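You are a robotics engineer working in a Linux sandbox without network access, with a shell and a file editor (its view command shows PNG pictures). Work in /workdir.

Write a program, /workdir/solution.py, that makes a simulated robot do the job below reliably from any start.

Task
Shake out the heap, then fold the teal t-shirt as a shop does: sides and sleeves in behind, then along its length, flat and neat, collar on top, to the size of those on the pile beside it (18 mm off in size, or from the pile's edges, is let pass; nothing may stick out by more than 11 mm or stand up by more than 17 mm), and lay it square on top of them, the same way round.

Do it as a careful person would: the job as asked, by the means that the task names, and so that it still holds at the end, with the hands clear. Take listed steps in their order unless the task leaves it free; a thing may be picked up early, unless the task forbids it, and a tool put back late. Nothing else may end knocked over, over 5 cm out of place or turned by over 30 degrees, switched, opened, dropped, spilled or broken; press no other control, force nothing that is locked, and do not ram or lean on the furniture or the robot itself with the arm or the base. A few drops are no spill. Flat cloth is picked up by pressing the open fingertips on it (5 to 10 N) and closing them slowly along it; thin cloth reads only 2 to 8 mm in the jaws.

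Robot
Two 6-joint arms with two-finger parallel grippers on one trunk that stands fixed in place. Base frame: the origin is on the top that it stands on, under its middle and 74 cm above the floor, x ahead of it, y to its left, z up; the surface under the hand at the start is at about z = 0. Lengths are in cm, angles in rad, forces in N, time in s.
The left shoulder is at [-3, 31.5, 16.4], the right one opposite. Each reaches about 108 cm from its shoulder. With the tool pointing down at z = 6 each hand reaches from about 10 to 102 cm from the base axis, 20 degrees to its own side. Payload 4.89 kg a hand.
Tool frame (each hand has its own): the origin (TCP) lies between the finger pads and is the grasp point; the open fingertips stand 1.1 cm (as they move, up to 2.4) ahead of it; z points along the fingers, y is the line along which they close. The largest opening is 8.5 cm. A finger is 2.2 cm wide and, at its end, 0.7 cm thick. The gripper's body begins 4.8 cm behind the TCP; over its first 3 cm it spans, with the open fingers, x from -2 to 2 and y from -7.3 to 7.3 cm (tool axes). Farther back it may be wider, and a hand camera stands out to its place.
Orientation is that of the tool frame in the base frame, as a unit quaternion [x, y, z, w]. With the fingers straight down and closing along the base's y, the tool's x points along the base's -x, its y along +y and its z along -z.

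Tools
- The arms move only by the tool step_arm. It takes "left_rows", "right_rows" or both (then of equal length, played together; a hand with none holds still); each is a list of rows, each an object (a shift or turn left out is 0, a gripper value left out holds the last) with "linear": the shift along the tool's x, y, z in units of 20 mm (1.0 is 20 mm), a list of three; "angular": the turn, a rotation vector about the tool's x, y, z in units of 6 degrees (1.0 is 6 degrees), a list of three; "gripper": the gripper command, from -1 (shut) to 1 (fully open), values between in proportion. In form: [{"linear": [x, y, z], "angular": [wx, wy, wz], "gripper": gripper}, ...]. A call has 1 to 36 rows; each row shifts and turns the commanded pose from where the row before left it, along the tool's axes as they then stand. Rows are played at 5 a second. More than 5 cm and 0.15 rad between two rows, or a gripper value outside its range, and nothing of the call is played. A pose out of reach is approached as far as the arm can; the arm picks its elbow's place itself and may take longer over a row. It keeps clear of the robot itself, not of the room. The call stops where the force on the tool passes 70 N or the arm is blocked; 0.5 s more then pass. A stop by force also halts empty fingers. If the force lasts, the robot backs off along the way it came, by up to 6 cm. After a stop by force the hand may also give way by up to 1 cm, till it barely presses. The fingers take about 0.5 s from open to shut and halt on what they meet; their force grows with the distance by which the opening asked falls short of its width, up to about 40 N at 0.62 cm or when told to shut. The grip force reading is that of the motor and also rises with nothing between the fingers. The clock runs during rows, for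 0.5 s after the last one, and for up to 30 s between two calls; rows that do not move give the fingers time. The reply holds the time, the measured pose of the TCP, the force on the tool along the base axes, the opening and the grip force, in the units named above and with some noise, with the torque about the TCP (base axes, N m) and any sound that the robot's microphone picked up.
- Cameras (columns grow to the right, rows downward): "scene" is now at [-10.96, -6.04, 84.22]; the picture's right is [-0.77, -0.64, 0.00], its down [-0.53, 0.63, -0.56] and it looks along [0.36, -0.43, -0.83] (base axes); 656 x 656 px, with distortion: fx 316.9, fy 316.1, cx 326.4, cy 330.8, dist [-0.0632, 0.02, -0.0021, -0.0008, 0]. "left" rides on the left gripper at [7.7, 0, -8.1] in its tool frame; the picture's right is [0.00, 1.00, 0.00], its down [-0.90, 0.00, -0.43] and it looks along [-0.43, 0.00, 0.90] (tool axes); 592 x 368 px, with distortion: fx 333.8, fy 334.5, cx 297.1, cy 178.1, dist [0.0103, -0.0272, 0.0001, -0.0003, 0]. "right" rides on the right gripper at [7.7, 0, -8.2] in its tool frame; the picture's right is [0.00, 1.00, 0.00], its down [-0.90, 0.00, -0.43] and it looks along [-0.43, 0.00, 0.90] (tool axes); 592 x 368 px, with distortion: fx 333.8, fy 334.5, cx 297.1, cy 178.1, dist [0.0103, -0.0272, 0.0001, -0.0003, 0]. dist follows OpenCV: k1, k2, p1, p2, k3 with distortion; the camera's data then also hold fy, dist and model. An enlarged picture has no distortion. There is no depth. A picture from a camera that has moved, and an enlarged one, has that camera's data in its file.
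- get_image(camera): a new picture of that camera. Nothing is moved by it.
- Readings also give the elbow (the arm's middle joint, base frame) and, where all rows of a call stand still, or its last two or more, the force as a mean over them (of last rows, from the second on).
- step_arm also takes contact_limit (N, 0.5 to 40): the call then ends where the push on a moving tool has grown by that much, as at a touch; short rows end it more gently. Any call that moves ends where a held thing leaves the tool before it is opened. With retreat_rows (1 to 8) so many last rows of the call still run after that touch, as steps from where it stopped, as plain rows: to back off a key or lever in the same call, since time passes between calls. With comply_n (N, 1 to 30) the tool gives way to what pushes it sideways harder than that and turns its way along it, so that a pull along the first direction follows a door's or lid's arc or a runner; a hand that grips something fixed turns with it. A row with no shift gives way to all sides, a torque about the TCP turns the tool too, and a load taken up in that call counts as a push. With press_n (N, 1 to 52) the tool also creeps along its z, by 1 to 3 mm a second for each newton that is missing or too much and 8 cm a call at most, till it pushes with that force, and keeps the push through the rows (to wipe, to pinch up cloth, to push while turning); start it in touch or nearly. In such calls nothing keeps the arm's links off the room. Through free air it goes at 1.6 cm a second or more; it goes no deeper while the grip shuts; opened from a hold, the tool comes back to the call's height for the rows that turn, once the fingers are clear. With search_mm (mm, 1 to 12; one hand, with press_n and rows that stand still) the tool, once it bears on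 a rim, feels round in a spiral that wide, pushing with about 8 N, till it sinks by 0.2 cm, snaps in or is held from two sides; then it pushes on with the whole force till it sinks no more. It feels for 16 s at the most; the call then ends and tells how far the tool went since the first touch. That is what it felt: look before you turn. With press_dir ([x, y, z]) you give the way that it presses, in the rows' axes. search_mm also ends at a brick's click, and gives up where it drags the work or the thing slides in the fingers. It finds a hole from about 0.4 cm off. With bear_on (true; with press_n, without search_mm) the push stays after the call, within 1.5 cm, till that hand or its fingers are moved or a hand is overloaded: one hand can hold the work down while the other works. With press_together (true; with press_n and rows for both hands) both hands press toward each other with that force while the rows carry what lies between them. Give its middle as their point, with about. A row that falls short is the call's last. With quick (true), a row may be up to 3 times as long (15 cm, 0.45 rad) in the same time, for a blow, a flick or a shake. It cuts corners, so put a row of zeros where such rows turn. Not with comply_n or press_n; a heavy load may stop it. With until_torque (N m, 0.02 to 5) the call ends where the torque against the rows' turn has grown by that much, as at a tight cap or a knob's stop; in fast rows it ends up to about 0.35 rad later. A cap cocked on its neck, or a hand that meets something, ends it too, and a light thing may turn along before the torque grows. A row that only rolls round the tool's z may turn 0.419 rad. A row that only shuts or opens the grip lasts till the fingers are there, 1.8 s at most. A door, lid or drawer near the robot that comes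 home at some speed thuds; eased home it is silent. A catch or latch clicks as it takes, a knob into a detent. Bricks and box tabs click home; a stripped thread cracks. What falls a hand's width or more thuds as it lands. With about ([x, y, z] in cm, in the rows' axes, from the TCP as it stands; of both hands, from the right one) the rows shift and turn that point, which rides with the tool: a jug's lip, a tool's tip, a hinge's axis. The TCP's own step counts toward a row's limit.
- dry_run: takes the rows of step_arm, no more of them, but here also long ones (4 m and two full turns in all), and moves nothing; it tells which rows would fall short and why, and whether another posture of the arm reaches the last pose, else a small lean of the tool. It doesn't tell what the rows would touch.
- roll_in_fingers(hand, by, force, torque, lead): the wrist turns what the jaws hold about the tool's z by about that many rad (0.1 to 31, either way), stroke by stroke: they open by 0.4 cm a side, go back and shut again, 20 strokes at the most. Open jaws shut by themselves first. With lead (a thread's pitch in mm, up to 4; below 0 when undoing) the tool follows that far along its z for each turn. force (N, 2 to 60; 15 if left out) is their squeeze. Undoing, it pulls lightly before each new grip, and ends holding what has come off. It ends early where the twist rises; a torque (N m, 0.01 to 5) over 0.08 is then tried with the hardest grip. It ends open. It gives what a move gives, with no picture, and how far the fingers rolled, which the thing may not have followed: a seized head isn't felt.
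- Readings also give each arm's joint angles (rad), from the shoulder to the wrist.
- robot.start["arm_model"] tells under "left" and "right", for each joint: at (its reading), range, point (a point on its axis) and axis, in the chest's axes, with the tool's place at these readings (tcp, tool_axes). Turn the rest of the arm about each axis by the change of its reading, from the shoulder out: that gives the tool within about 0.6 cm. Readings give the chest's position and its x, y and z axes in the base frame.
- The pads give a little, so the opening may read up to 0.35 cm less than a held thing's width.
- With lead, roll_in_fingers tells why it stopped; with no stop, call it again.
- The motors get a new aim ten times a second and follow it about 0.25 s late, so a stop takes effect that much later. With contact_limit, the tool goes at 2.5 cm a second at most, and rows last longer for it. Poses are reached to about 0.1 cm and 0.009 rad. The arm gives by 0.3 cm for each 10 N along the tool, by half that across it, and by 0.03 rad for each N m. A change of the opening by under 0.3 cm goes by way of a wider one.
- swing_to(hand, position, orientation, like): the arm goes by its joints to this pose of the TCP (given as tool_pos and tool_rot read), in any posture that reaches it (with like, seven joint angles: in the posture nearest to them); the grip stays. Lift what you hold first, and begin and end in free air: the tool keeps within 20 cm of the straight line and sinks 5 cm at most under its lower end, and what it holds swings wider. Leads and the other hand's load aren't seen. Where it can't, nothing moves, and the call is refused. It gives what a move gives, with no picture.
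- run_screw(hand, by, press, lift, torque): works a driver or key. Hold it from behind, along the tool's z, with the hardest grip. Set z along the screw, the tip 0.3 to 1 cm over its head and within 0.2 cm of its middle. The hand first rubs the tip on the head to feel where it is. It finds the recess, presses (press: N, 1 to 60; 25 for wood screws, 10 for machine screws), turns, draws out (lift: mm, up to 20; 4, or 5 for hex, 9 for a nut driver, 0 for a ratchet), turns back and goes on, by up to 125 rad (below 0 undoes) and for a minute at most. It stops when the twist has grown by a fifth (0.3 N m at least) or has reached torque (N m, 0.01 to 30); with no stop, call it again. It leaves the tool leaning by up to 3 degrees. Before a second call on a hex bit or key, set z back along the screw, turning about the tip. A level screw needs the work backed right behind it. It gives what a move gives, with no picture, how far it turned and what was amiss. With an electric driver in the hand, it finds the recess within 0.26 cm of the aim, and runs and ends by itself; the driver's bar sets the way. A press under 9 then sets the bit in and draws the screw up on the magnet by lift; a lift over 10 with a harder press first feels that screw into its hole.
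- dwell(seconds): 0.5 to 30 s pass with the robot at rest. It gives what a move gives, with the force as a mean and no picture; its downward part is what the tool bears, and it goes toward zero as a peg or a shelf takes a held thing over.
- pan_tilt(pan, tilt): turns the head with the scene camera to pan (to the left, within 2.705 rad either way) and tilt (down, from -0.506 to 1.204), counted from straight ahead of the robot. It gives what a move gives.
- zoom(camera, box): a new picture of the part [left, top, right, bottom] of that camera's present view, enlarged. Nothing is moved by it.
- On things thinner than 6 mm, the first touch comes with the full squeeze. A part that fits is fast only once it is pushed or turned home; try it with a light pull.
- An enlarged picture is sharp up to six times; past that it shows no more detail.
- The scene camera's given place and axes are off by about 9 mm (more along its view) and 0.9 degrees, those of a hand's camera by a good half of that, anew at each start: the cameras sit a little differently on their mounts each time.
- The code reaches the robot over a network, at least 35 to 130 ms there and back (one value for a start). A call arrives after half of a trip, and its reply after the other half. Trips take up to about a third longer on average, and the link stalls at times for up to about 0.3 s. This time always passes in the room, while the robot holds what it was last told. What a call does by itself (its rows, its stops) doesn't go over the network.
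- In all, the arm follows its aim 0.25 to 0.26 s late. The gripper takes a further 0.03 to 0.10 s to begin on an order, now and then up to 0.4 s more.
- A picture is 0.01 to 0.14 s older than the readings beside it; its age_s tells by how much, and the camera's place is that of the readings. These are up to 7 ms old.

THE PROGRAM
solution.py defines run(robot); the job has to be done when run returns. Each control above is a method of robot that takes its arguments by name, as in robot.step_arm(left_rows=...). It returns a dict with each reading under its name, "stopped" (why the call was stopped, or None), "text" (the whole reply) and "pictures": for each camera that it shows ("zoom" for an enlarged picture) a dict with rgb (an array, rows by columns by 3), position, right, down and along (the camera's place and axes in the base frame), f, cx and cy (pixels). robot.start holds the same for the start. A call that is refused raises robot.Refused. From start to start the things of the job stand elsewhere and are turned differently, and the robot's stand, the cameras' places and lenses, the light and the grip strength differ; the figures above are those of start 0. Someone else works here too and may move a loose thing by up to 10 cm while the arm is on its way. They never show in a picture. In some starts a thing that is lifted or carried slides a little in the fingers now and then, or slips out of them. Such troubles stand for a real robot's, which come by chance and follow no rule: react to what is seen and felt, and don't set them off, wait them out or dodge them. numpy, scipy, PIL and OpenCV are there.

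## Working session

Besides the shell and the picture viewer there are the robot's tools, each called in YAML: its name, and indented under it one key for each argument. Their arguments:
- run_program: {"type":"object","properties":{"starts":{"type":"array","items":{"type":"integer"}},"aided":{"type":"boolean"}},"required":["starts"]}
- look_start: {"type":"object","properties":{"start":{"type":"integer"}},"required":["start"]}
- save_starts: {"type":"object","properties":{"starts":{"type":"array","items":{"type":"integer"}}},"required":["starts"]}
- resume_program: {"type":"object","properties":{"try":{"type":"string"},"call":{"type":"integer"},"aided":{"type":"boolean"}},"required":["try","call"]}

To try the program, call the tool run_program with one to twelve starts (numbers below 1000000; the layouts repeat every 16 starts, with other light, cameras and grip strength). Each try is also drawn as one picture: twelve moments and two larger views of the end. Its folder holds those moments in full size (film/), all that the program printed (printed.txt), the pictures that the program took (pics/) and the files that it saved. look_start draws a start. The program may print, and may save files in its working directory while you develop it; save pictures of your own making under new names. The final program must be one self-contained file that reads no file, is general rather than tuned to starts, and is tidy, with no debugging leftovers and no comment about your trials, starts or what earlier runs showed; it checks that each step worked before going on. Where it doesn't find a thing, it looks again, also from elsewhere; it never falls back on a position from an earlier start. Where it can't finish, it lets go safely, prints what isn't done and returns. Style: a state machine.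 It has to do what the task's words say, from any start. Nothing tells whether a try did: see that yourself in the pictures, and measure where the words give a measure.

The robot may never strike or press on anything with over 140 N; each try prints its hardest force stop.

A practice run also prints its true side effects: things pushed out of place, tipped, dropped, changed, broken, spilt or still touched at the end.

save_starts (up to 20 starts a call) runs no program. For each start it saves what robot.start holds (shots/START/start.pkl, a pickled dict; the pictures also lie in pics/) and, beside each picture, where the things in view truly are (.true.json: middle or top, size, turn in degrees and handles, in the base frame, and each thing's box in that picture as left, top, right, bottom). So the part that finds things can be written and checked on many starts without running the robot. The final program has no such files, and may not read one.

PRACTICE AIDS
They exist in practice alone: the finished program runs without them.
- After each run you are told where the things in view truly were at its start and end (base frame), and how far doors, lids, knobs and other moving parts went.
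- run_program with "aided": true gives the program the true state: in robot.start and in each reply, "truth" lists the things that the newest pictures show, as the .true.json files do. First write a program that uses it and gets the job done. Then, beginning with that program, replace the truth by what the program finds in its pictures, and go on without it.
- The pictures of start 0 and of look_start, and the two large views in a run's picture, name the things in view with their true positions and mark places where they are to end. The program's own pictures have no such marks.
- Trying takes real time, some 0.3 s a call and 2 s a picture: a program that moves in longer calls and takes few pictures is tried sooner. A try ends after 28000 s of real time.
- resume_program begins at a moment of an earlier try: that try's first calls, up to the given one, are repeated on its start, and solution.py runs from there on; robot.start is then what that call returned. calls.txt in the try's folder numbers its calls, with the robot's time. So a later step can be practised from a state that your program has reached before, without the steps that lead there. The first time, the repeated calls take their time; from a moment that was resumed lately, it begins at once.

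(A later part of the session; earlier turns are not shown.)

```bash
cd /workdir && wc -l dev/p*.py && cat dev/p0_head.py
```

```text
  212 dev/p0_head.py
  349 dev/p1_see.py
  202 dev/p2_skill.py
  541 dev/p3_job.py
 1304 total
"""Shakes out the teal t-shirt, folds it as a shop does and lays it on the pile.

The shirt is hung by its corners until it lies face down with the collar toward the robot.
Its sides are folded in and its hem is folded to the shoulders. The pile is then slid to where
both hands reach it, the folded shirt is turned over onto it, and the pile is pushed home.

Lengths are in cm and angles in degrees, unless a name says otherwise.
"""
from collections import Counter, namedtuple

import cv2
import numpy as np
from scipy import ndimage, optimize
from scipy.spatial.transform import Rotation

HANDS = ("left", "right")
SIDE = {"left": 1, "right": -1}
OTHER = {"left": "right", "right": "left"}
DOWN = np.diag([-1.0, 1.0, -1.0])
TIP = 2.4
OPEN = 8.5
X, Y = np.eye(2)
# The arm: height of its shoulder, lengths of its links, and the way from the fingertips to the wrist.
SHOULDER, UPPER_ARM, FOREARM, WRIST_LINK, WRIST_OFFSET, WRIST = 16.3, 42.5, 39.2, 10.0, 13.3, 25.0
# Knuckles, camera and wrist as balls in the tool frame.
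BULGES = np.array([[0, 6, -7, 1], [0, -6, -7, 1], [7.7, 0, -8.2, 2.5], [0, 0, -23, 6], [0, 0, -28, 5]])


class Setback(Exception):
    """A step went wrong in a way that letting go and looking again may mend."""


# ------------------------------------------------------------------ geometry

def every(hands, value):
    return {hand: value for hand in hands}


def unit(v):
    v = np.asarray(v, float)
    return v / max(np.linalg.norm(v), 1e-9)


def turned(xy, radians):
    c, s = np.cos(radians), np.sin(radians)
    return np.stack([c * xy[..., 0] - s * xy[..., 1], s * xy[..., 0] + c * xy[..., 1]], -1)


def left_of(d):
    return np.array([-d[1], d[0]])


def heading(d):
    return np.degrees(np.arctan2(d[1], d[0]))


def toward(degrees):
    return turned(X, np.radians(degrees))


def nearest(angle, wanted, period=360):
    return wanted + (angle - wanted + period / 2) % period - period / 2


def jaw_yaw(d, wanted):
    """The yaw nearest to the wanted one at which the jaws close along d."""
    return nearest(heading(d) - 90, wanted, 180)


def pose(xy, z, yaw=0.0, lean=(0.0, 0.0)):
    """Place of the shut fingertips, yaw, and the way that the gripper's body leans (degrees)."""
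    return np.array([*xy, z, yaw, *lean], float)


def shifted(p, xy=(0.0, 0.0), z=0.0, lean=(0.0, 0.0)):
    return p + pose(xy, z, 0, lean)


def tool_frame(p):
    swing = Rotation.from_rotvec(np.radians([-p[5], p[4], 0]))
    axes = (swing * Rotation.from_euler("z", p[3], degrees=True)).as_matrix() @ DOWN
    return p[:3] - TIP * axes[:, 2], axes


# -------------------------------------------------------------------- motion

class Arms:
    """Keeps the commanded poses, gathers rows for both hands and plays them."""

    def __init__(self, robot):
        self.robot = robot
        self.reading = robot.start
        self.rows = []
        self.at = {h: self.measured(h) for h in HANDS}
        self.base = {h: np.array(robot.start["arm_model"][h]["point"][0][:2]) for h in HANDS}
        self.wall = 60.0
        self.side_wall = every(HANDS, 200.0)
        self.cast = {}

    def measured(self, hand):
        axes = Rotation.from_quat(self.reading[hand + "_tool_rot"]).as_matrix()
        up = -axes[:, 2]
        lean = unit(up[:2]) * np.degrees(np.arccos(np.clip(up[2], -1, 1)))
        level = tool_frame(pose((0, 0), 0, 0, lean))[1].T @ axes
        joints = np.degrees(self.reading[hand + "_joint angles"])
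        yaw = nearest(-heading(level[:2, 0]), SIDE[hand] * (joints[-1] - joints[0]))
        return np.r_[self.reading[hand + "_tool_pos"] - TIP * up, yaw, lean]

    def unloaded(self, hand):
        """The measured pose less what the arm gives under its load."""
        p, force = self.measured(hand), np.array(self.reading[hand + "_force"])
        along = tool_frame(p)[1][:, 2]
        p[:3] -= 0.015 * (force + along * (along @ force))
        return p

    def bearing(self, hand, xy):
        """The heading of the arm's plane, which is also the yaw at which the last joint is in mid range."""
        away = xy - self.base[hand]
        return heading(away) + SIDE[hand] * np.degrees(np.arcsin(min(1, WRIST_OFFSET / np.linalg.norm(away))))

    def elbow(self, hand, wrist, up):
        plane = toward(self.bearing(hand, wrist[:2]))
        joint = wrist - WRIST_LINK * unit(np.cross([*left_of(plane), 0], up))
        out, high = (joint[:2] - self.base[hand]) @ plane, joint[2] - SHOULDER
        far = np.hypot(out, high)
        bend = np.arccos(np.clip((UPPER_ARM ** 2 + far ** 2 - FOREARM ** 2) / (2 * UPPER_ARM * far), -1, 1))
        return self.base[hand] + plane * UPPER_ARM * np.cos(np.arctan2(high, out) + bend)

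    def wall_lean(self, hand, p):
        """The least lean ahead (or back) that must be added to a pose to keep the elbow and the gripper off the walls."""
        def trespass(lean):
            place, axes = tool_frame(shifted(p, lean=(lean, 0)))
            balls = place + BULGES[:, :3] @ axes.T
            elbow = self.elbow(hand, p[:3] - WRIST * axes[:, 2], -axes[:, 2])
            return max(0, (balls[:, 0] + BULGES[:, 3]).max() - self.wall - 0.8, (BULGES[:, 3] + 2 - balls[:, 2]).max(),
                       SIDE[hand] * elbow[1] + 6 - self.side_wall[hand])

        return min(range(-30, 61, 2), key=lambda lean: trespass(lean) + 0.01 * abs(lean)) if trespass(0) else 0

    def call(self, name, **arguments):
        reply = getattr(self.robot, name)(**arguments)
        if "left_tool_pos" in reply:
            self.reading = reply
        return reply

    def to(self, goals=None, grip=None, step=4.5, turn=0.135, rows=1):
        """Queues a straight move. grip maps a hand to an opening, or to a first and a last one."""
        goals = {h: shifted(goal, lean=(self.wall_lean(h, goal), 0)) for h, goal in (goals or {}).items()}
        for hand, goal in goals.items():
            change = goal - self.at[hand]
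            angle = np.radians(np.linalg.norm(change[3:]))
            way = np.linalg.norm(change[:3]) + TIP * np.radians(np.linalg.norm(change[4:]))
            rows = max(rows, int(np.ceil(way / step)), int(np.ceil(angle / turn)))
        start, lean = dict(self.at), every(goals, 0)
        for k in range(1, rows + 1):
            row = {h: {} for h in {*goals, *(grip or ())}}
            for hand, goal in goals.items():
                place, axes = tool_frame(self.at[hand])
                between = start[hand] + (goal - start[hand]) * k / rows
                lean[hand] += np.clip(self.wall_lean(hand, between) - lean[hand], -5, 5)
                self.at[hand] = shifted(between, lean=(lean[hand], 0))
                new_place, new_axes = tool_frame(self.at[hand])
                row[hand]["linear"] = (axes.T @ (new_place - place) / 2).tolist()
                row[hand]["angular"] = (Rotation.from_matrix(axes.T @ new_axes).as_rotvec(degrees=True) / 6).tolist()
            for hand, width in (grip or {}).items():
                first, last = np.broadcast_to(width, 2)
                row[hand]["gripper"] = float(2 * (first + (last - first) * k / rows) / OPEN - 1)
            self.rows.append(row)
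        return self

    def fast(self, goals, grip=None):
        return self.to(goals, grip, step=12, turn=0.33)

    def by(self, hands, xy=(0.0, 0.0), z=0.0, **options):
        return self.to({h: shifted(self.at[h], xy[h] if isinstance(xy, dict) else xy, z) for h in hands}, **options)

    def wait(self, rows=1):
        return self.to(rows=rows)

    def go(self, **options):
        """Plays the queued rows; raises Setback unless the hands arrive or a touch was asked for."""
        rows, self.rows = self.rows, []
        if not rows:
            return
        hands = [h for h in HANDS if any(h in row for row in rows)] or ["left"]
        feeling = "press_n" in options or "contact_limit" in options
        if not feeling:
            options["quick"] = any(np.linalg.norm(r.get("linear", 0)) > 2.45 or np.linalg.norm(r.get("angular", 0)) > 1.4
                                   for row in rows for r in row.values())
        for first in range(0, len(rows), 36):
            part = {h + "_rows": [row.get(h, {}) for row in rows[first:first + 36]] for h in hands}
            reply = self.call("step_arm", **part, **options)
            short = "out of reach" in reply["text"]
            if reply["stopped"] or short:
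                break
        off = max(np.linalg.norm(self.measured(h)[:3] - self.at[h][:3]) for h in hands)
        if reply["stopped"] or short or off > 1.5:
            self.at.update({h: self.unloaded(h) for h in hands})
            if not feeling and (reply["stopped"] or off > 1.5):
                raise Setback(reply["stopped"] or "a hand did not get where it was sent")
        elif feeling:
            for hand in hands:
                self.at[hand][:3] = self.unloaded(hand)[:3]

    def picture(self, camera, box=None):
        if box is None:
            picture = self.call("get_image", camera=camera)["pictures"][camera]
        else:
            picture = self.call("zoom", camera=camera, box=list(box))["pictures"]["zoom"]
        if camera not in self.cast:
            self.cast[camera] = colour_cast(picture)
        return {**picture, "cast": self.cast[camera]}
```

```bash
cd /workdir && cat dev/p2_skill.py
```

```text
# -------------------------------------------------------------------- skills

Grip = namedtuple("Grip", "xy out yaw bite lean", defaults=[(0, 0)])
PARK = {h: pose((46, SIDE[h] * 20), 42) for h in HANDS}
ASIDE = {h: pose((50, SIDE[h] * 30), 30) for h in HANDS}
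GAP = 1.0


class Worker(Arms):
    """The moves that the job is made of."""

    def __init__(self, robot):
        super().__init__(robot)
        self.holding = set()

    def leaning(self, hand, xy, z, yaw, radius=26, least=0):
        """A pose tipped about the jaws' line far enough to keep the wrist off its own base."""
        away = xy - self.base[hand]
        d = toward(yaw) * (1 if least or toward(yaw) @ away >= 0 else -1)
        tilt = next((t for t in range(least, 40) if np.linalg.norm(away + WRIST * np.sin(np.radians(t)) * d) >= radius), 40)
        return pose(xy, z, yaw, d * tilt)

    def can_pinch(self, hand, grip):
        radius = np.linalg.norm(grip.xy - self.base[hand])
        others = min(np.linalg.norm(grip.xy - self.base[OTHER[hand]]) - 19, np.linalg.norm(grip.xy - (1, 0)) - 10)
        tilt = np.linalg.norm(self.leaning(hand, grip.xy, 0, grip.yaw)[4:])
        return radius < 86 and others > 0 and tilt < 26 and grip.xy[0] < self.wall - 6

    def grip_for(self, hand, xy, out, bite=2.6, later=0.0):
        """A grip across the edge, with the yaw that leaves the wrist and its camera most room, also for a later turn."""
        def cost(yaw):
            camera = xy - 10 * toward(yaw)
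            cramped = (camera[0] > self.wall - 3 or np.linalg.norm(camera - (1, 0)) < 9
                       or min(np.linalg.norm(camera - base) for base in self.base.values()) < 21)
            now = abs(self.bearing(hand, xy) - yaw)
            then = abs(self.bearing(hand, (36, SIDE[hand] * 16)) - yaw - later)
            return max(now, then) + 80 * cramped + 200 * (now > 168)

        return Grip(xy, out, min(jaw_yaw(out, 0) + np.array([-180, 0, 180]), key=cost), bite)

    def park(self, places=PARK):
        low = [h for h in places if self.at[h][2] < 14]
        if low:
            self.fast({h: shifted(self.at[h], z=18 - self.at[h][2]) for h in low})
        self.fast(places, every(places, OPEN)).go()

    def with_room(self, hand, place, radius):
        """The pose swung ahead about the point below it, by as little as gives the wrist and the elbow room."""
        for more in range(0, 41, 2):
            swung = shifted(place, place[2] * np.radians(more) * X, lean=(more, 0))
            wrist = swung[:2] + WRIST * np.sin(np.radians(swung[4:]))
            if np.linalg.norm(wrist - self.base[hand]) > radius and self.wall_lean(hand, swung) <= 0:
                break
        return swung

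    def picture_from_above(self, hand, xy, yaw, tilt):
        d = toward(yaw)
        self.fast({hand: self.with_room(hand, pose(xy + 2 * d, 30, yaw, tilt * d), 32)}, {hand: OPEN}).go()
        return self.picture(hand)

    def aim(self, hand, shirt, xy, z):
        """The shift that brings the known outline near xy onto what the hand's camera sees."""
        plan = Plan.around(xy, 13, 0.15)
        seen = see_shirt(self.picture(hand), plan, z)
        known = shirt.edge[np.linalg.norm(shirt.edge - xy, axis=1) < 7.5]
        if seen is None or len(known) < 10:
            raise Setback("the shirt is not under the hand")
        shifts = Plan.around((0, 0), 4, 0.2).xy.reshape(-1, 2)
        misfit = np.minimum(abs(plan.sample(seen.outside, known[::2] + shifts[:, None])), 1.2).mean(1)
        best = (misfit + 0.01 * np.linalg.norm(shifts, axis=1)).argmin()
        note("aim", hand, shifts[best], misfit[best])
        if misfit[best] > 0.7:
            raise Setback("the shirt has moved")
        return shifts[best]

    def pinch(self, grips, shirt, level=0.0, thickness=0.4, hover=14, press=7):
        """One finger presses on the cloth a bite from its edge, the other sweeps the edge up to it."""
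        hands = list(grips)
        self.fast({h: self.with_room(h, self.leaning(h, np.minimum(g.xy, (self.wall - 9, 99)), level + hover, g.yaw), 24)
                   for h, g in grips.items()}, every(hands, OPEN)).go()
        edges = {h: g.xy + self.aim(h, shirt, g.xy, level + thickness) for h, g in grips.items()}
        widths = {h: g.bite + GAP for h, g in grips.items()}
        for z, step in ((level + 3.5, 4.5), (level + min(thickness, 1.0) - 0.1, 2)):
            self.to({h: shifted(self.leaning(h, edges[h] + (GAP - widths[h] / 2) * g.out, z, g.yaw), lean=g.lean)
                     for h, g in grips.items()}, widths, step)
        self.go()
        self.by(hands, rows=1 + press // 5)
        self.by(hands, {h: (0.3 - widths[h]) / 2 * g.out for h, g in grips.items()}, grip=every(hands, 0), rows=2)
        self.holding.update(hands)
        self.by(hands).go(press_n=press)
        weak = [h for h in hands if self.reading[h + "_grip_force"] < 15]
        if weak:
            self.by(hands, z=0.2, grip={h: self.reading[h + "_opening"] + 0.35 for h in weak})
            self.by(hands, z=0.2, grip=every(weak, 0), rows=2).go()
        self.check_hold()
        return edges

    def check_hold(self):
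        for hand in self.holding:
            if self.reading[hand + "_opening"] < 0.1:
                raise Setback("the %s hand holds nothing" % hand)

    def release(self, ahead, comb=3.5):
        """Opens, then strokes the pinched edge flat with the inner finger before lifting off."""
        hands = list(ahead)
        self.go()
        self.check_hold()
        self.holding.difference_update(hands)
        self.by(hands, {h: 1.5 * ahead[h] for h in hands}, grip=every(hands, (0.6, 3.0)), rows=3).wait()
        ends = {h: self.at[h][:2] + comb * ahead[h] for h in hands}
        strokes = {h: np.clip(ends[h], (7.3, -99), (self.wall - 5.3, 99)) - self.at[h][:2] for h in hands}
        self.by(hands, strokes, rows=2).by(hands, z=8).go()

    def shake(self, hands, amplitude):
        for _ in range(2):
            self.by(hands, z=-amplitude, step=15).wait().by(hands, z=amplitude, step=15).wait()
        self.wait().go()
        self.check_hold()

    def arc(self, ends, heights, rows):
        """Queues the path on which pinched cloth turns over a fold without dragging what lies flat."""
        starts = {h: self.at[h].copy() for h in ends}
        for s in np.linspace(0, 1, rows + 1)[1:]:
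            goals = {}
            for hand, start in starts.items():
                way = ends[hand] - start[:2]
                rise = 0.39 * np.linalg.norm(way) * abs(np.sin(np.pi * s)) ** 1.2
                goals[hand] = pose(start[:2] + way * (0.7 * s + 0.15 * (1 - np.cos(np.pi * s))),
                                   start[2] + (heights[hand] - start[2]) * s + rise, start[3])
            self.to(goals, step=15)

    def pair(self):
        """Middle of the two hands, the turn of their line from the y axis, and their distance."""
        left, right = (self.at[h][:2] for h in HANDS)
        return (left + right) / 2, nearest(heading(left - right) - 90, 0), np.linalg.norm(left - right)

    def both(self, middle, z, turn=0.0, width=None, lean=(0, 0), yaws=None, step=10.0):
        """Queues a move of both hands as a pair; their yaws go along with their line unless given."""
        middle0, turn0, width0 = self.pair()
        starts = {h: self.at[h].copy() for h in HANDS}
        width = width or width0
        parts = max(1, int(np.ceil(abs(turn - turn0) / 18)))
        for s in np.linspace(0, 1, parts + 1)[1:]:
            half = toward(90 + turn0 + (turn - turn0) * s) * (width0 + (width - width0) * s) / 2
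            goals = {}
            for hand, start in starts.items():
                end = pose((0, 0), z, yaws[hand] if yaws else start[3] + turn - turn0, lean)
                goal = start + (end - start) * s
                goal[:2] = middle0 + (middle - middle0) * s + SIDE[hand] * half
                bearing = self.bearing(hand, goal[:2])
                goal[3] = np.clip(goal[3], bearing - 165, bearing + 165)
                goals[hand] = goal
            self.to(goals, step=step, turn=0.33)
        return self

    def drag(self, hand, pile, path, top, d):
        """Slides the pile along a path of (centre, heading), pressing on it toward d of its middle; tells its height."""
        def over(centre, angle, z):
            yaw = heading(d) + angle - heading(pile.axis)
            return self.leaning(hand, centre + 6 * toward(yaw), z, yaw, 33, 15)

        self.fast({hand: over(pile.centre, heading(pile.axis), top + 3)}, {hand: OPEN - 0.5}).go()
        self.by([hand], z=-5.5, step=1).go(contact_limit=5)
        z = self.at[hand][2]
        if z < top - 2.2:
            raise Setback("the pile is not under the hand")
        self.by([hand], rows=9)
        for centre, angle in path:
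            self.to({hand: over(centre, angle, z - 0.2)}, step=2.6, turn=0.06)
        self.go(press_n=30)
        self.by([hand], z=7, grip={hand: OPEN}).go()

    def push(self, hand, start, end, angles):
        """Pushes with both open fingertips low over the table, so that only the pile's lowest shirt is touched."""
        def tips(xy, yaw, height):
            place = self.leaning(hand, xy, 0, yaw, 31, 24)
            tilt = np.radians(np.linalg.norm(place[4:]))
            return shifted(place, (1.1 * np.cos(tilt) - 1.3 * np.sin(tilt)) * toward(yaw),
                           height + 1.1 * np.sin(tilt) - 1.3 * np.cos(tilt))

        back = 2.5 * toward(angles[0])
        self.fast({hand: tips(start + back, angles[0], 16)}, {hand: OPEN - 0.5}).to({hand: tips(start + back, angles[0], 0.7)})
        self.to({hand: tips(start, angles[0], 0.7)}, step=1.3)
        parts = max(1, int(np.linalg.norm(end - start) / 3.6))
        for s in np.linspace(0, 1, parts + 1)[1:]:
            self.to({hand: tips(start + (end - start) * s, angles[0] + (angles[1] - angles[0]) * s, 0.7)}, step=2.4)
        self.by([hand]).go()
        self.by([hand], 2 * toward(angles[1]), grip={hand: OPEN}).by([hand], z=14).go()

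    def let_go(self, level):
        """Lowers whatever the hands still hold onto the table, opens them and lifts them clear."""
        self.rows = []
        self.at = {h: self.unloaded(h) for h in HANDS}
        loaded = [h for h in self.holding if self.reading[h + "_opening"] >= 0.1 and self.at[h][2] > level + 8]
        self.holding.clear()
        if loaded:
            self.to({h: pose(np.clip(self.at[h][:2], (30, -20), (self.wall - 14, 24)), level + 5, self.at[h][3])
                     for h in loaded}, step=8, turn=0.3).go()
        self.to(grip=every(HANDS, 4.0), rows=3).by(HANDS, z=6).go()
        self.park()
```

```bash
cd /workdir && cat dev/p3_job.py
```

```text
# ------------------------------------------------------------- state machine

TABLE = Plan((2, -48), (70, 48), 0.25)
ROOM = Plan((-25, -100), (70, 100), 0.5)
OVERVIEW = (130, 150, 530, 480)
HANG_VIEW = (130, 20, 530, 420)
PILE_HEIGHT = 4.1
PAIRS = ((("hem", 1), ("hem", -1)), (("cuff", 1), ("cuff", -1)), (("side", 1), ("cuff", 1)), (("side", -1), ("cuff", -1)))
MOST_VISITS = {"shake_out": 14, "spread": 20, "fold_first_side": 5, "stack": 6, "recover": 14, "survey": 4,
               "return_pile": 6, "pick_up": 16, "inspect": 40}


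class Job:
    """Each state is a method that does one step, checks it and returns the next state."""

    def __init__(self, robot):
        self.worker = Worker(robot)
        self.random = np.random.default_rng(1)
        self.visits = Counter()
        self.resume = self.survey
        self.home = self.pile = self.pile_hand = None
        self.pile_moved = self.stacked = False
        self.holder, self.by_corner, self.hung_by, self.span = None, False, None, None
        self.shirt = self.centre = self.axis = self.shoulders = None
        self.rehangs = 0

    def run(self):
        state = self.survey
        while state:
            name = state.__name__
            self.visits[name] += 1
            if self.visits[name] > MOST_VISITS.get(name, 12):
                state = self.give_up
            print("%.0f s: %s" % (self.worker.reading["time_s"], state.__name__))
            try:
                state = state()
            except (Setback, self.worker.robot.Refused) as setback:
                print("  setback:", setback)
                state = self.recover

    # ---- looking

    def overview(self, z=0.5):
        shirt = see_shirt(self.worker.picture("scene", OVERVIEW), TABLE, z)
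        if shirt is None:
            raise Setback("the shirt is not in front of the robot")
        return shirt

    def side_view(self, hand):
        self.worker.fast({hand: pose((38, SIDE[hand] * 26), 42, 90 * SIDE[hand], (0, -18 * SIDE[hand]))}).go()
        return self.worker.picture(hand)

    def views(self):
        """Pictures of the whole table, taken one at a time for as long as more are asked for."""
        yield self.worker.picture("scene")
        for hand in reversed(HANDS):
            yield self.side_view(hand)
        for pan in (-0.9, 0.9):
            self.worker.call("pan_tilt", pan=pan, tilt=1.0)
            picture = self.worker.picture("scene")
            self.worker.call("pan_tilt", pan=0.0, tilt=1.1)
            yield picture

    def find(self, what, see, z):
        for picture in self.views():
            patch = see(picture, ROOM, z)
            if patch:
                return patch.centre
        raise Setback("the %s is nowhere to be seen" % what)

    def inward(self, hand, xy):
        """The way to lean over a place: ahead, or also inward where it lies close inside the arm's base."""
        away = xy - self.worker.base[hand]
        return -45 * SIDE[hand] if away[1] * SIDE[hand] < -12 and away[0] < 14 else 0

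    def close_look(self, what, see, hand, xy, z):
        for _ in range(4):
            room = min(82, self.worker.side_wall[hand] - 17)
            place = np.clip(xy, (-4, -room), (self.worker.wall - 16, room))
            picture = self.worker.picture_from_above(hand, place, self.inward(hand, place), 20)
            patch = see(picture, Plan.around(xy, 30, 0.15), z)
            if patch is None:
                xy = self.find(what, see, z)
            elif np.linalg.norm(patch.centre - xy) > 4:
                xy = patch.centre
            else:
                return picture, patch
        raise Setback("no clear view of the " + what)

    def look_at_pile(self, xy):
        z = PILE_HEIGHT - 1
        picture, patch = self.close_look("pile", see_pile, self.pile_hand, xy, z)
        pile = Box.fit(patch, self.pile and self.pile.axis)
        if self.pile is None:
            pile.axis = collar_end(picture, pile, PILE_HEIGHT)
        print("  pile:", pile)
        self.pile = pile
        if not self.pile_moved:
            self.home = pile

    def measure(self, see, xy, z):
        """A rectangle as the mean of two opposite views, in which the camera's own errors cancel."""
        pictures = [self.worker.picture_from_above(self.pile_hand, xy, yaw, 11) for yaw in (-90, 90)]
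        patches = [see(picture, Plan.around(xy, 22, 0.12), z) for picture in pictures]
        if None in patches:
            raise Setback("the pile is not where it was put")
        return Box.mean([Box.fit(patch, self.pile.axis) for patch in patches]), patches

    # ---- where the pile goes

    def lane(self):
        """The y along which the pile slides to and from its home, clear of the arm's base."""
        base = self.worker.base[self.pile_hand][1]
        offset = self.home.centre[1] - base
        return base + np.sign(offset) * max(abs(offset), self.pile.width / 2 + 9.3)

    def lane_end(self):
        return min(38.0, self.worker.wall - 27)

    def free_span(self):
        """The stretch of y in front of the robot that the pile leaves free."""
        span = [-34.0, 34.0]
        if self.pile_moved:
            side = SIDE[self.pile_hand]
            span[side > 0] = side * min(34.0, (side * self.pile.corners()[:, 1]).min())
        return span

    def pile_in_the_way(self):
        return (SIDE[self.pile_hand] * self.pile.corners()[:, 1]).min() < 25

    def slide_pile(self, goal):
        hand, pile = self.pile_hand, self.pile
        mouth = np.array([self.lane_end() - 2, self.lane()])
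        path = []
        if pile.centre[0] < mouth[0] - 4:
            path += [(np.array([pile.centre[0] + 6, mouth[1]]), 0.7 * heading(pile.axis)), (mouth, 0.0)]
        if goal[0] < mouth[0] - 4:
            path += [(mouth, 0.0), (np.array([goal[0] + 6, mouth[1]]), 0.0)]
        self.pile_moved = True
        self.worker.drag(hand, pile, path + [(goal, 0.0)], PILE_HEIGHT - 1.4, toward(self.inward(hand, self.home.centre)))
        self.pile = pile.moved(goal, X)

    # ---- states: getting ready

    def survey(self):
        worker = self.worker
        worker.call("pan_tilt", pan=0.0, tilt=1.1)
        worker.park()
        worker.wall = 45 + np.mean([table_end(worker.picture(h), np.array([45, SIDE[h] * 20]), X, 35) for h in HANDS])
        xy = self.find("pile", see_pile, PILE_HEIGHT)
        self.pile_hand = "left" if xy[1] > 0 else "right"
        side = SIDE[self.pile_hand]
        end = 40 + table_end(self.side_view(self.pile_hand), np.array([38, side * 40]), side * Y, 60)
        worker.side_wall[self.pile_hand] = end
        print("  table ends at x %.1f and y %.1f" % (worker.wall, side * end))
        self.look_at_pile(xy)
        self.resume = self.inspect
        return self.clear_table if self.pile_in_the_way() else self.pick_up

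    def clear_table(self):
        """Slides the pile out of the space that the folding needs."""
        side = SIDE[self.pile_hand]
        if self.pile_moved:
            self.look_at_pile(self.pile.centre)
        y = side * min(max(side * self.lane(), 42), self.worker.side_wall[self.pile_hand] - self.pile.width / 2 - 3)
        self.slide_pile(np.array([self.lane_end() + 5, y]))
        self.look_at_pile(self.pile.centre)
        return self.pick_up if not self.visits["pick_up"] else self.inspect

    # ---- states: from a heap to a flat shirt

    def take_one(self, shirt, spots, bite, **options):
        """Pinches the first of the spots that a hand can get at, the free or nearer hand first."""
        worker = self.worker
        for xy, out in spots:
            for hand in sorted(set(HANDS) - worker.holding, key=lambda h: -SIDE[h] * xy[1]):
                away = xy - worker.base[hand]
                across = left_of(unit(away))
                grip = worker.grip_for(hand, xy, out if np.linalg.norm(away) > 26 else across * np.sign(across @ out), bite)
                off_pile = self.pile.beyond(xy)
                if worker.can_pinch(hand, grip) and not -1.5 < off_pile < bite + 1:
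                    worker.pinch({hand: grip}, shirt, PILE_HEIGHT * (off_pile < 0), **options)
                    return hand
        raise Setback("no corner of the shirt is in reach")

    def pick_up(self):
        """Takes the heap by the sharpest corner that sticks out of it."""
        worker = self.worker
        worker.park()
        xy = self.find("shirt", see_shirt, 4.0)
        hand = "left" if xy[1] > 0 else "right"
        worker.park({OTHER[hand]: ASIDE[OTHER[hand]], hand: PARK[hand]})
        _, shirt = self.close_look("shirt", see_shirt, hand, xy, 2.0)
        doubt = 0.04 * (self.visits["pick_up"] - 1)
        corners = sorted(shirt.corners(), key=lambda c: c[2] + doubt * self.random.normal())
        self.holder = self.take_one(shirt, [c[:2] for c in corners], 4.0, thickness=2.0, hover=20)
        self.by_corner = False
        return self.shake_out

    def shake_out(self):
        """Shakes the shirt in one hand and draws it out along the table, so that its lowest corner lies farthest."""
        worker, hand = self.worker, self.holder
        side, lean = SIDE[hand], (0, 55 * SIDE[hand])
        ends = np.clip(np.add(self.free_span(), (8, -8)), -24, 24)
        start, end = ends[::side]
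        worker.by([hand], z=9).fast({hand: pose((38, worker.at[hand][1]), 26), OTHER[hand]: ASIDE[OTHER[hand]]})
        worker.fast({hand: pose((38, ends.mean() - 6 * side), 72, 0, lean)})
        worker.shake([hand], 14)
        worker.fast({hand: pose((35, start), 61, 0, lean)}).to({hand: pose((36, end), 2.5)}, step=9, turn=0.3).go()
        worker.check_hold()
        if self.pile_in_the_way():
            worker.release({hand: side * Y}, 2)
            worker.park()
            return self.clear_table
        return self.take_far_corner

    def take_far_corner(self):
        """The free hand takes the far corner. Two true corners are spread; else the shirt hangs by the new one."""
        worker, first = self.worker, self.holder
        shirt = self.overview()
        away = heading(-SIDE[first] * Y) + self.random.uniform(-20, 20)
        self.holder = self.take_one(shirt, [shirt.tip(toward(away + more)) for more in (0, 40, -40)], 3.0)
        if self.by_corner:
            self.hung_by, self.span = "corners", 60.0
            return self.spread
        worker.release({first: SIDE[first] * Y}, 2)
        self.by_corner = True
        return self.shake_out

    def spread(self):
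        """Pulls the shirt taut between the hands, shakes it and lays it down."""
        worker, span = self.worker, self.span
        _, turn, apart = worker.pair()
        low, high = self.free_span()
        margin = min(span, 56) / 2 + 5.5
        middle = np.array([36, np.clip(0, low + margin, high - margin) if self.pile_moved else 0])
        height = 57 if span < 45 else 49
        yaws = {h: 90 * round((worker.at[h][3] - turn) / 90) for h in HANDS}
        worker.by(HANDS, z=9).both(middle, height, width=min(span - 5, apart - 1), yaws=yaws).go()
        worker.both(middle, height, width=span + 5, step=0.5).go(contact_limit=2.5)
        worker.check_hold()
        width = worker.pair()[2] - 1
        worker.both(middle, height, width=width).shake(HANDS, 12)
        drop = np.interp(width, (40, 50, 60), (47.5, 38, 33))
        by_hem = self.hung_by == "hem" and abs(width - span - 1) < 3.5
        picture = worker.picture("scene", HANG_VIEW)
        front = colours(picture["rgb"], picture["cast"])[1].sum() > 40
        note("spread", self.hung_by, "width", width, "front", front)
        if by_hem and front:
            self.lay_across(drop)
            return self.change_hands
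        self.lay_ahead(middle[1], width, drop, by_hem)
        return self.inspect

    def lay_ahead(self, y, width, drop, by_hem):
        """Lets the lower edge touch down near the robot, then lays the rest away from it."""
        worker = self.worker
        far = min(58, worker.wall - 9) if by_hem else min(19 + drop, 56, worker.wall - 10)
        near = max(far - drop - 2, 9.5 + 0.3 * max(width - 33, 0))
        worker.both((near, y), drop + 3, lean=(28, 0), step=4.8).wait().both((near, y), drop, lean=(28, 0))
        worker.both((far, y), 1.2, lean=(-12, 0), step=6)
        if by_hem:
            worker.release(every(HANDS, X))
        else:
            worker.release({h: X if abs(nearest(worker.at[h][3], 0, 180)) > 45 else SIDE[h] * Y for h in HANDS}, 2)
        worker.park()

    def lay_across(self, drop):
        worker = self.worker
        x = min(36, worker.wall - 26.5)
        worker.both((x, 22), drop + 3, -90, lean=(0, -28), step=9).wait(2).both((x, 22), drop, -90, lean=(0, -28))
        worker.both((x, -16), 1.2, -90, lean=(0, 22), step=6)
        worker.release(every(HANDS, -Y), 2.5)
        worker.park()

    def change_hands(self):
        """The hem lies crosswise; taken with the hands exchanged, the shirt hangs with its back to the robot."""
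        shirt = self.overview()
        hem = find_hem(shirt)
        if hem and hem[0][1][1] < -0.8 and self.take_pair(shirt, PAIRS[0], *sorted(hem, key=lambda spot: spot[0][0])):
            return self.spread
        return self.inspect

    def inspect(self):
        """Sees how the shirt lies, and either starts folding or chooses where to take it next."""
        self.resume = self.inspect
        shirt = see_shirt(self.worker.picture("scene", OVERVIEW), TABLE)
        if shirt is None or shirt.shown < 0.75 or shirt.area < 550:
            return self.pick_up
        if self.pile_in_the_way():
            return self.clear_table if self.pile.beyond(shirt.points).min() > 1 else self.pick_up
        (flat_misfit, flat), (misfit, lie) = fit_lies(shirt)
        print("  misfit flat %.2f, folded once %.2f" % (flat_misfit, misfit))
        if flat_misfit < 0.45:
            misfit, lie = flat_misfit, flat
            if self.ready_to_fold(shirt, flat):
                return self.fold_first_side
        if misfit < 0.6:
            handles = {key: find_handle(shirt, lie, *key) for pair in PAIRS for key in pair}
        else:
            handles = dict(zip(PAIRS[0], find_hem(shirt) or ()))
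        for pair in PAIRS:
            if pair[0][0] != self.hung_by and all(handles.get(key) for key in pair):
                left, right = sorted((handles[key] for key in pair), key=lambda spot: -spot[0][1])
                if self.take_pair(shirt, pair, left, right) or self.take_pair(shirt, pair, right, left):
                    return self.spread
        spots = [handle for handle in handles.values() if handle]
        if misfit < 0.6 and not spots:
            normal = turned(X, lie[3])
            self.holder = self.take_one(shirt, [(shirt.reach(shirt.centre, -normal, 0 * X), -normal)], 3.0)
            self.by_corner = False
            return self.shake_out
        away = 180 + self.random.uniform(-50, 50)
        spots += [shirt.tip(toward(away + more)) for more in (0, 45, -45, 90, -90)]
        self.holder, self.by_corner = self.take_one(shirt, spots, 3.0), True
        return self.shake_out

    def take_pair(self, shirt, pair, left, right):
        """Pinches two handles, if the hands can get at them this way round."""
        worker = self.worker
        turn = nearest(90 - heading(left[0] - right[0]), 0)
        grips = {h: worker.grip_for(h, *spot, later=turn) for h, spot in zip(HANDS, (left, right))}
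        if abs(turn) > 115 or not all(worker.can_pinch(h, g) and self.pile.beyond(g.xy) > 3 for h, g in grips.items()):
            return False
        a, b = (HANDLES[name][1] * (mirror, 1) for name, mirror in pair)
        self.hung_by, self.span = pair[0][0], np.linalg.norm(a - b)
        worker.pinch(grips, shirt)
        return True

    def ready_to_fold(self, shirt, lie):
        """Whether the shirt lies face down, collar toward the robot, with no part of it tucked in."""
        centre, axis = body_frame(shirt, lie)
        if shirt.front is not None or axis[0] > -0.95 or abs(centre[1]) > 4:
            return False
        outs = [s * left_of(axis) for s in (1, -1)]

        def extent(d, offset):
            return (shirt.reach(centre, d, offset) - centre) @ d

        sides = [extent(out, v * axis) for out in outs for v in (-20, -12, -4)]
        hem = [extent(-axis, 14 * out) for out in outs]
        shoulders = [extent(axis, 8.3 * out) for out in outs]
        sleeves = [((shirt.outline - centre) @ out).max() for out in outs]
        note("flat", centre, axis, "sides", np.array(sides), "hem", np.array(hem), "shoulders", np.array(shoulders), "sleeves", np.array(sleeves))
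        slack = min(self.rehangs, 3) * 0.5
        self.rehangs += 1
        self.shirt, self.centre, self.axis = shirt, centre, axis
        return (min(sides) > 16.2 - slack and min(hem) > 22.7 - slack and min(shoulders) > 21.7 - slack
                and np.ptp(shoulders) < 1.6 + slack and min(sleeves) > 20.5 - slack)

    # ---- states: folding

    def fold_side(self, hand):
        """Folds in the side and sleeve by this hand, drawing the sleeve on until the fold is seen to be in place."""
        worker, shirt, centre, axis, other = self.worker, self.shirt, self.centre, self.axis, OTHER[hand]
        out, line = -SIDE[hand] * left_of(axis), self.pile.width / 2 + 0.7
        offsets = shirt.outline - centre
        sleeve = max((offsets @ axis)[(offsets @ (out + 0.3 * axis)).argmax()] - 1.8, 9)
        grips = {hand: Grip(shirt.reach(centre, out, -20 * axis), out, jaw_yaw(out, 0), 2.5),
                 other: Grip(shirt.reach(centre, out, sleeve * axis), out, jaw_yaw(out, 180 * SIDE[hand]), 2.5)}
        edges = worker.pinch(grips, shirt)
        ends = {h: edges[h] + out * (g.bite - 2 * ((g.xy - centre) @ out - line - 0.3)) for h, g in grips.items()}
        worker.arc(ends, {hand: 1.2, other: 1.4 if hand == "right" else 2.2}, 10)
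        worker.go()
        held = self.overview(0.8)
        excess = np.percentile([(held.reach(centre, out, v * axis) - centre) @ out for v in range(6, 17, 2)], 60) - line
        note("excess", excess)
        worker.by([other], -out * np.clip(2 * excess, 0, 7), step=2.5)
        worker.release(every(HANDS, -out))
        worker.fast({h: pose(worker.at[h][:2] + (12 * (h != hand), 12 * SIDE[h]), 28, g.yaw / 2) for h, g in grips.items()})
        worker.park()
        self.shirt = self.overview(0.8)
        return out, line

    def fold_first_side(self):
        out, line = self.fold_side("right")
        distance, slope, bulge = self.shirt.side(self.centre, out, self.axis, (-21, 19))
        print("  first fold %.1f from its line, slope %.3f, bulge %.1f" % (distance - line, slope, bulge))
        if abs(distance - line) > 1.5 or abs(slope) > 0.075 or bulge > 1.0:
            raise Setback("the first side is not folded cleanly")
        self.centre, self.axis = self.centre + out * (distance - line), unit(self.axis + slope * out)
        return self.fold_second_side

    def fold_second_side(self):
        out, line = self.fold_side("left")
        note("second", line, *[np.array(self.shirt.side(self.centre, s * out, self.axis, (-21, 19))).round(3).tolist() for s in (1, -1)])
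        strip = Box.fit(self.shirt, self.axis)
        print("  strip:", strip)
        if abs(strip.width - self.pile.width - 0.5) > 1.5 or strip.bulge > 1.2 or strip.length < 44:
            raise Setback("the sides are not folded cleanly")
        return self.fold_length

    def corner_spots(self, shirt, box, d, inset):
        """For each hand the point on a folded piece's end toward d that lies the inset from its side."""
        spots = {}
        for hand in HANDS:
            out = left_of(d) * np.sign(left_of(d)[1]) * SIDE[hand]
            side = (shirt.reach(box.centre, out, d * (box.length / 2 - 5.5)) - box.centre) @ out
            spots[hand] = shirt.reach(box.centre, d, out * (side - inset))
        return spots

    def fold_length(self):
        """Folds the hem up to the shoulders."""
        worker, shirt = self.worker, self.shirt
        strip = Box.fit(shirt, self.axis)
        axis, bite = strip.axis, 2.5
        hem, self.shoulders = (self.corner_spots(shirt, strip, s * axis, 2.2) for s in (-1, 1))
        edges = worker.pinch({h: Grip(hem[h], -axis, jaw_yaw(axis, -90 * SIDE[h]), bite) for h in HANDS}, shirt, thickness=0.6)
        worker.arc({h: edges[h] + self.shoulders[h] - hem[h] - (bite + 0.1) * axis for h in HANDS}, every(HANDS, 2.2), 12)
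        worker.release(every(HANDS, axis))
        worker.park()
        self.folded_piece()
        self.resume = self.fetch_pile
        return self.fetch_pile

    def folded_piece(self):
        """Looks at the shirt folded on the table; one that is not of the pile's size must be spread again."""
        resume, self.resume = self.resume, self.inspect
        self.shirt = self.overview(1.3)
        piece = Box.fit(self.shirt, self.axis)
        print("  folded shirt:", piece)
        if abs(piece.width - self.pile.width - 0.5) > 1.6 or abs(piece.length - self.pile.length - 0.9) > 1.8 or piece.bulge > 1.3:
            raise Setback("the folded shirt is not neat")
        self.resume = resume
        return piece

    # ---- states: onto the pile

    def fetch_pile(self):
        """Slides the pile next to the folded shirt, where both hands reach it."""
        side = SIDE[self.pile_hand]
        beside = (side * self.shirt.outline[:, 1]).max() + 2.8 + self.pile.width / 2
        goal = np.array([self.lane_end(), side * beside])
        self.look_at_pile(self.pile.centre)
        if np.linalg.norm(self.pile.centre - goal) > 2.5:
            self.slide_pile(goal)
        self.pile, _ = self.measure(see_pile, goal, PILE_HEIGHT - 1)
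        print("  pile:", self.pile)
        self.worker.park()
        if np.linalg.norm(self.pile.centre - goal) > 3.5 or self.pile.axis[0] < 0.97:
            raise Setback("the pile did not come along")
        return self.stack

    def stack(self):
        """Lifts the folded shirt by its open end and turns it over onto the pile, collar up."""
        worker, pile = self.worker, self.pile
        piece = self.folded_piece()
        axis = piece.axis
        spots = self.corner_spots(self.shirt, piece, axis, 2.4)
        grips = {h: Grip(spots[h], axis, jaw_yaw(axis, -90 * SIDE[h]),
                         3.4 + np.clip((spots[h] - self.shoulders[h]) @ axis, 0, 1.5), 10 * axis + 5 * SIDE[h] * Y)
                 for h in HANDS}
        worker.pinch(grips, self.shirt, thickness=1.0, press=16)
        self.resume = self.inspect
        middle, turn, _ = worker.pair()
        held = np.mean([g.xy - g.bite * axis for g in grips.values()], 0) - piece.centre
        drop = held @ axis + piece.length / 2
        worker.both(middle - 0.35 * drop * axis, 0.6 * drop, turn, step=2.8)
        worker.both(middle - 0.8 * drop * axis, drop + 8, turn, step=4.5)
        turn += nearest(heading(pile.axis) - heading(-axis), 0)
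        goal = pile.centre + pile.axis * (held @ axis) - left_of(pile.axis) * (held @ left_of(axis))
        start = goal - pile.axis * (drop + 0.8)
        lean = np.array([25, -8 * SIDE[self.pile_hand]])
        worker.both(start, drop + 8, turn, lean=lean, step=4.5).wait(2).go()
        worker.check_hold()
        worker.both(start, drop + PILE_HEIGHT, turn, lean=lean, step=4.5)
        for s in np.linspace(0, 1, 9)[1:]:
            worker.both(start + (goal - start) * s, PILE_HEIGHT + 2 + (drop - 2) * (1 - s ** 1.5), turn,
                        lean=lean * (1 - 0.8 * s, 1), step=8)
        worker.release(every(HANDS, pile.axis))
        worker.park()
        return self.check_stack

    def check_stack(self):
        pile = self.pile
        top, patches = self.measure(see_shirt, pile.centre, PILE_HEIGHT + 1.2)
        print("  on the pile:", top)
        off = abs(pile.beyond(top.corners())).max()
        print("  %.1f from the pile's edges" % off)
        self.worker.park()
        if off > 2.5 or top.bulge > 1.5 or all(patch.front is None for patch in patches):
            raise Setback("the shirt does not lie square on the pile")
        self.stacked, self.resume = True, self.return_pile
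        self.push_pile_home()
        return self.finish

    def push_pile_home(self):
        hand, pile, worker = self.pile_hand, self.pile, self.worker
        lane = self.lane()
        if abs(lane - pile.centre[1]) > 3.5:
            back = Y * np.sign(pile.centre[1] - lane)
            edge = pile.centre + 0.7 * X + back * pile.width / 2
            worker.push(hand, edge, edge + Y * (lane - pile.centre[1]), [heading(back)] * 2)
            self.locate_stack(np.array([pile.centre[0], lane]))
        pile = self.pile
        goal = np.array([self.home.centre[0] + 1.0, lane])
        if pile.centre[0] - goal[0] > 2:
            angles = [heading(pile.axis), np.clip(heading(self.home.axis), -8, 8) / 2]
            ends = [centre + (pile.length / 2 + 1.6) * toward(angle) for centre, angle in zip((pile.centre, goal), angles)]
            worker.push(hand, *ends, angles)
            self.locate_stack(goal)

    def locate_stack(self, xy):
        top = Box.fit(self.close_look("pile", see_shirt, self.pile_hand, xy, PILE_HEIGHT + 1.2)[1], self.pile.axis)
        print("  pile:", top)
        self.pile = self.pile.moved(top.centre, top.axis)

    def return_pile(self):
        self.locate_stack(self.pile.centre)
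        self.push_pile_home()
        return self.finish

    def finish(self):
        if np.linalg.norm(self.pile.centre - self.home.centre) > 4:
            raise Setback("the pile is not back in its place")
        self.worker.by([self.pile_hand], 10 * X, 6).go()
        print("Done: the folded shirt lies on the pile, and the pile is in its place.")

    # ---- states: when things go wrong

    def recover(self):
        self.worker.let_go(PILE_HEIGHT * self.pile_moved)
        return self.resume

    def give_up(self):
        """Lets go, and puts the pile back if it can."""
        try:
            self.worker.let_go(PILE_HEIGHT * self.pile_moved)
            if self.pile_moved and not self.stacked:
                self.look_at_pile(self.pile.centre)
                self.slide_pile(self.home.centre)
                self.worker.park()
        except (Setback, self.worker.robot.Refused) as setback:
            print("  setback:", setback)
        print("Not done: " + ("the pile is not back in its place." if self.stacked else "the shirt is not folded and on the pile."))


def run(robot):
    Job(robot).run()
```

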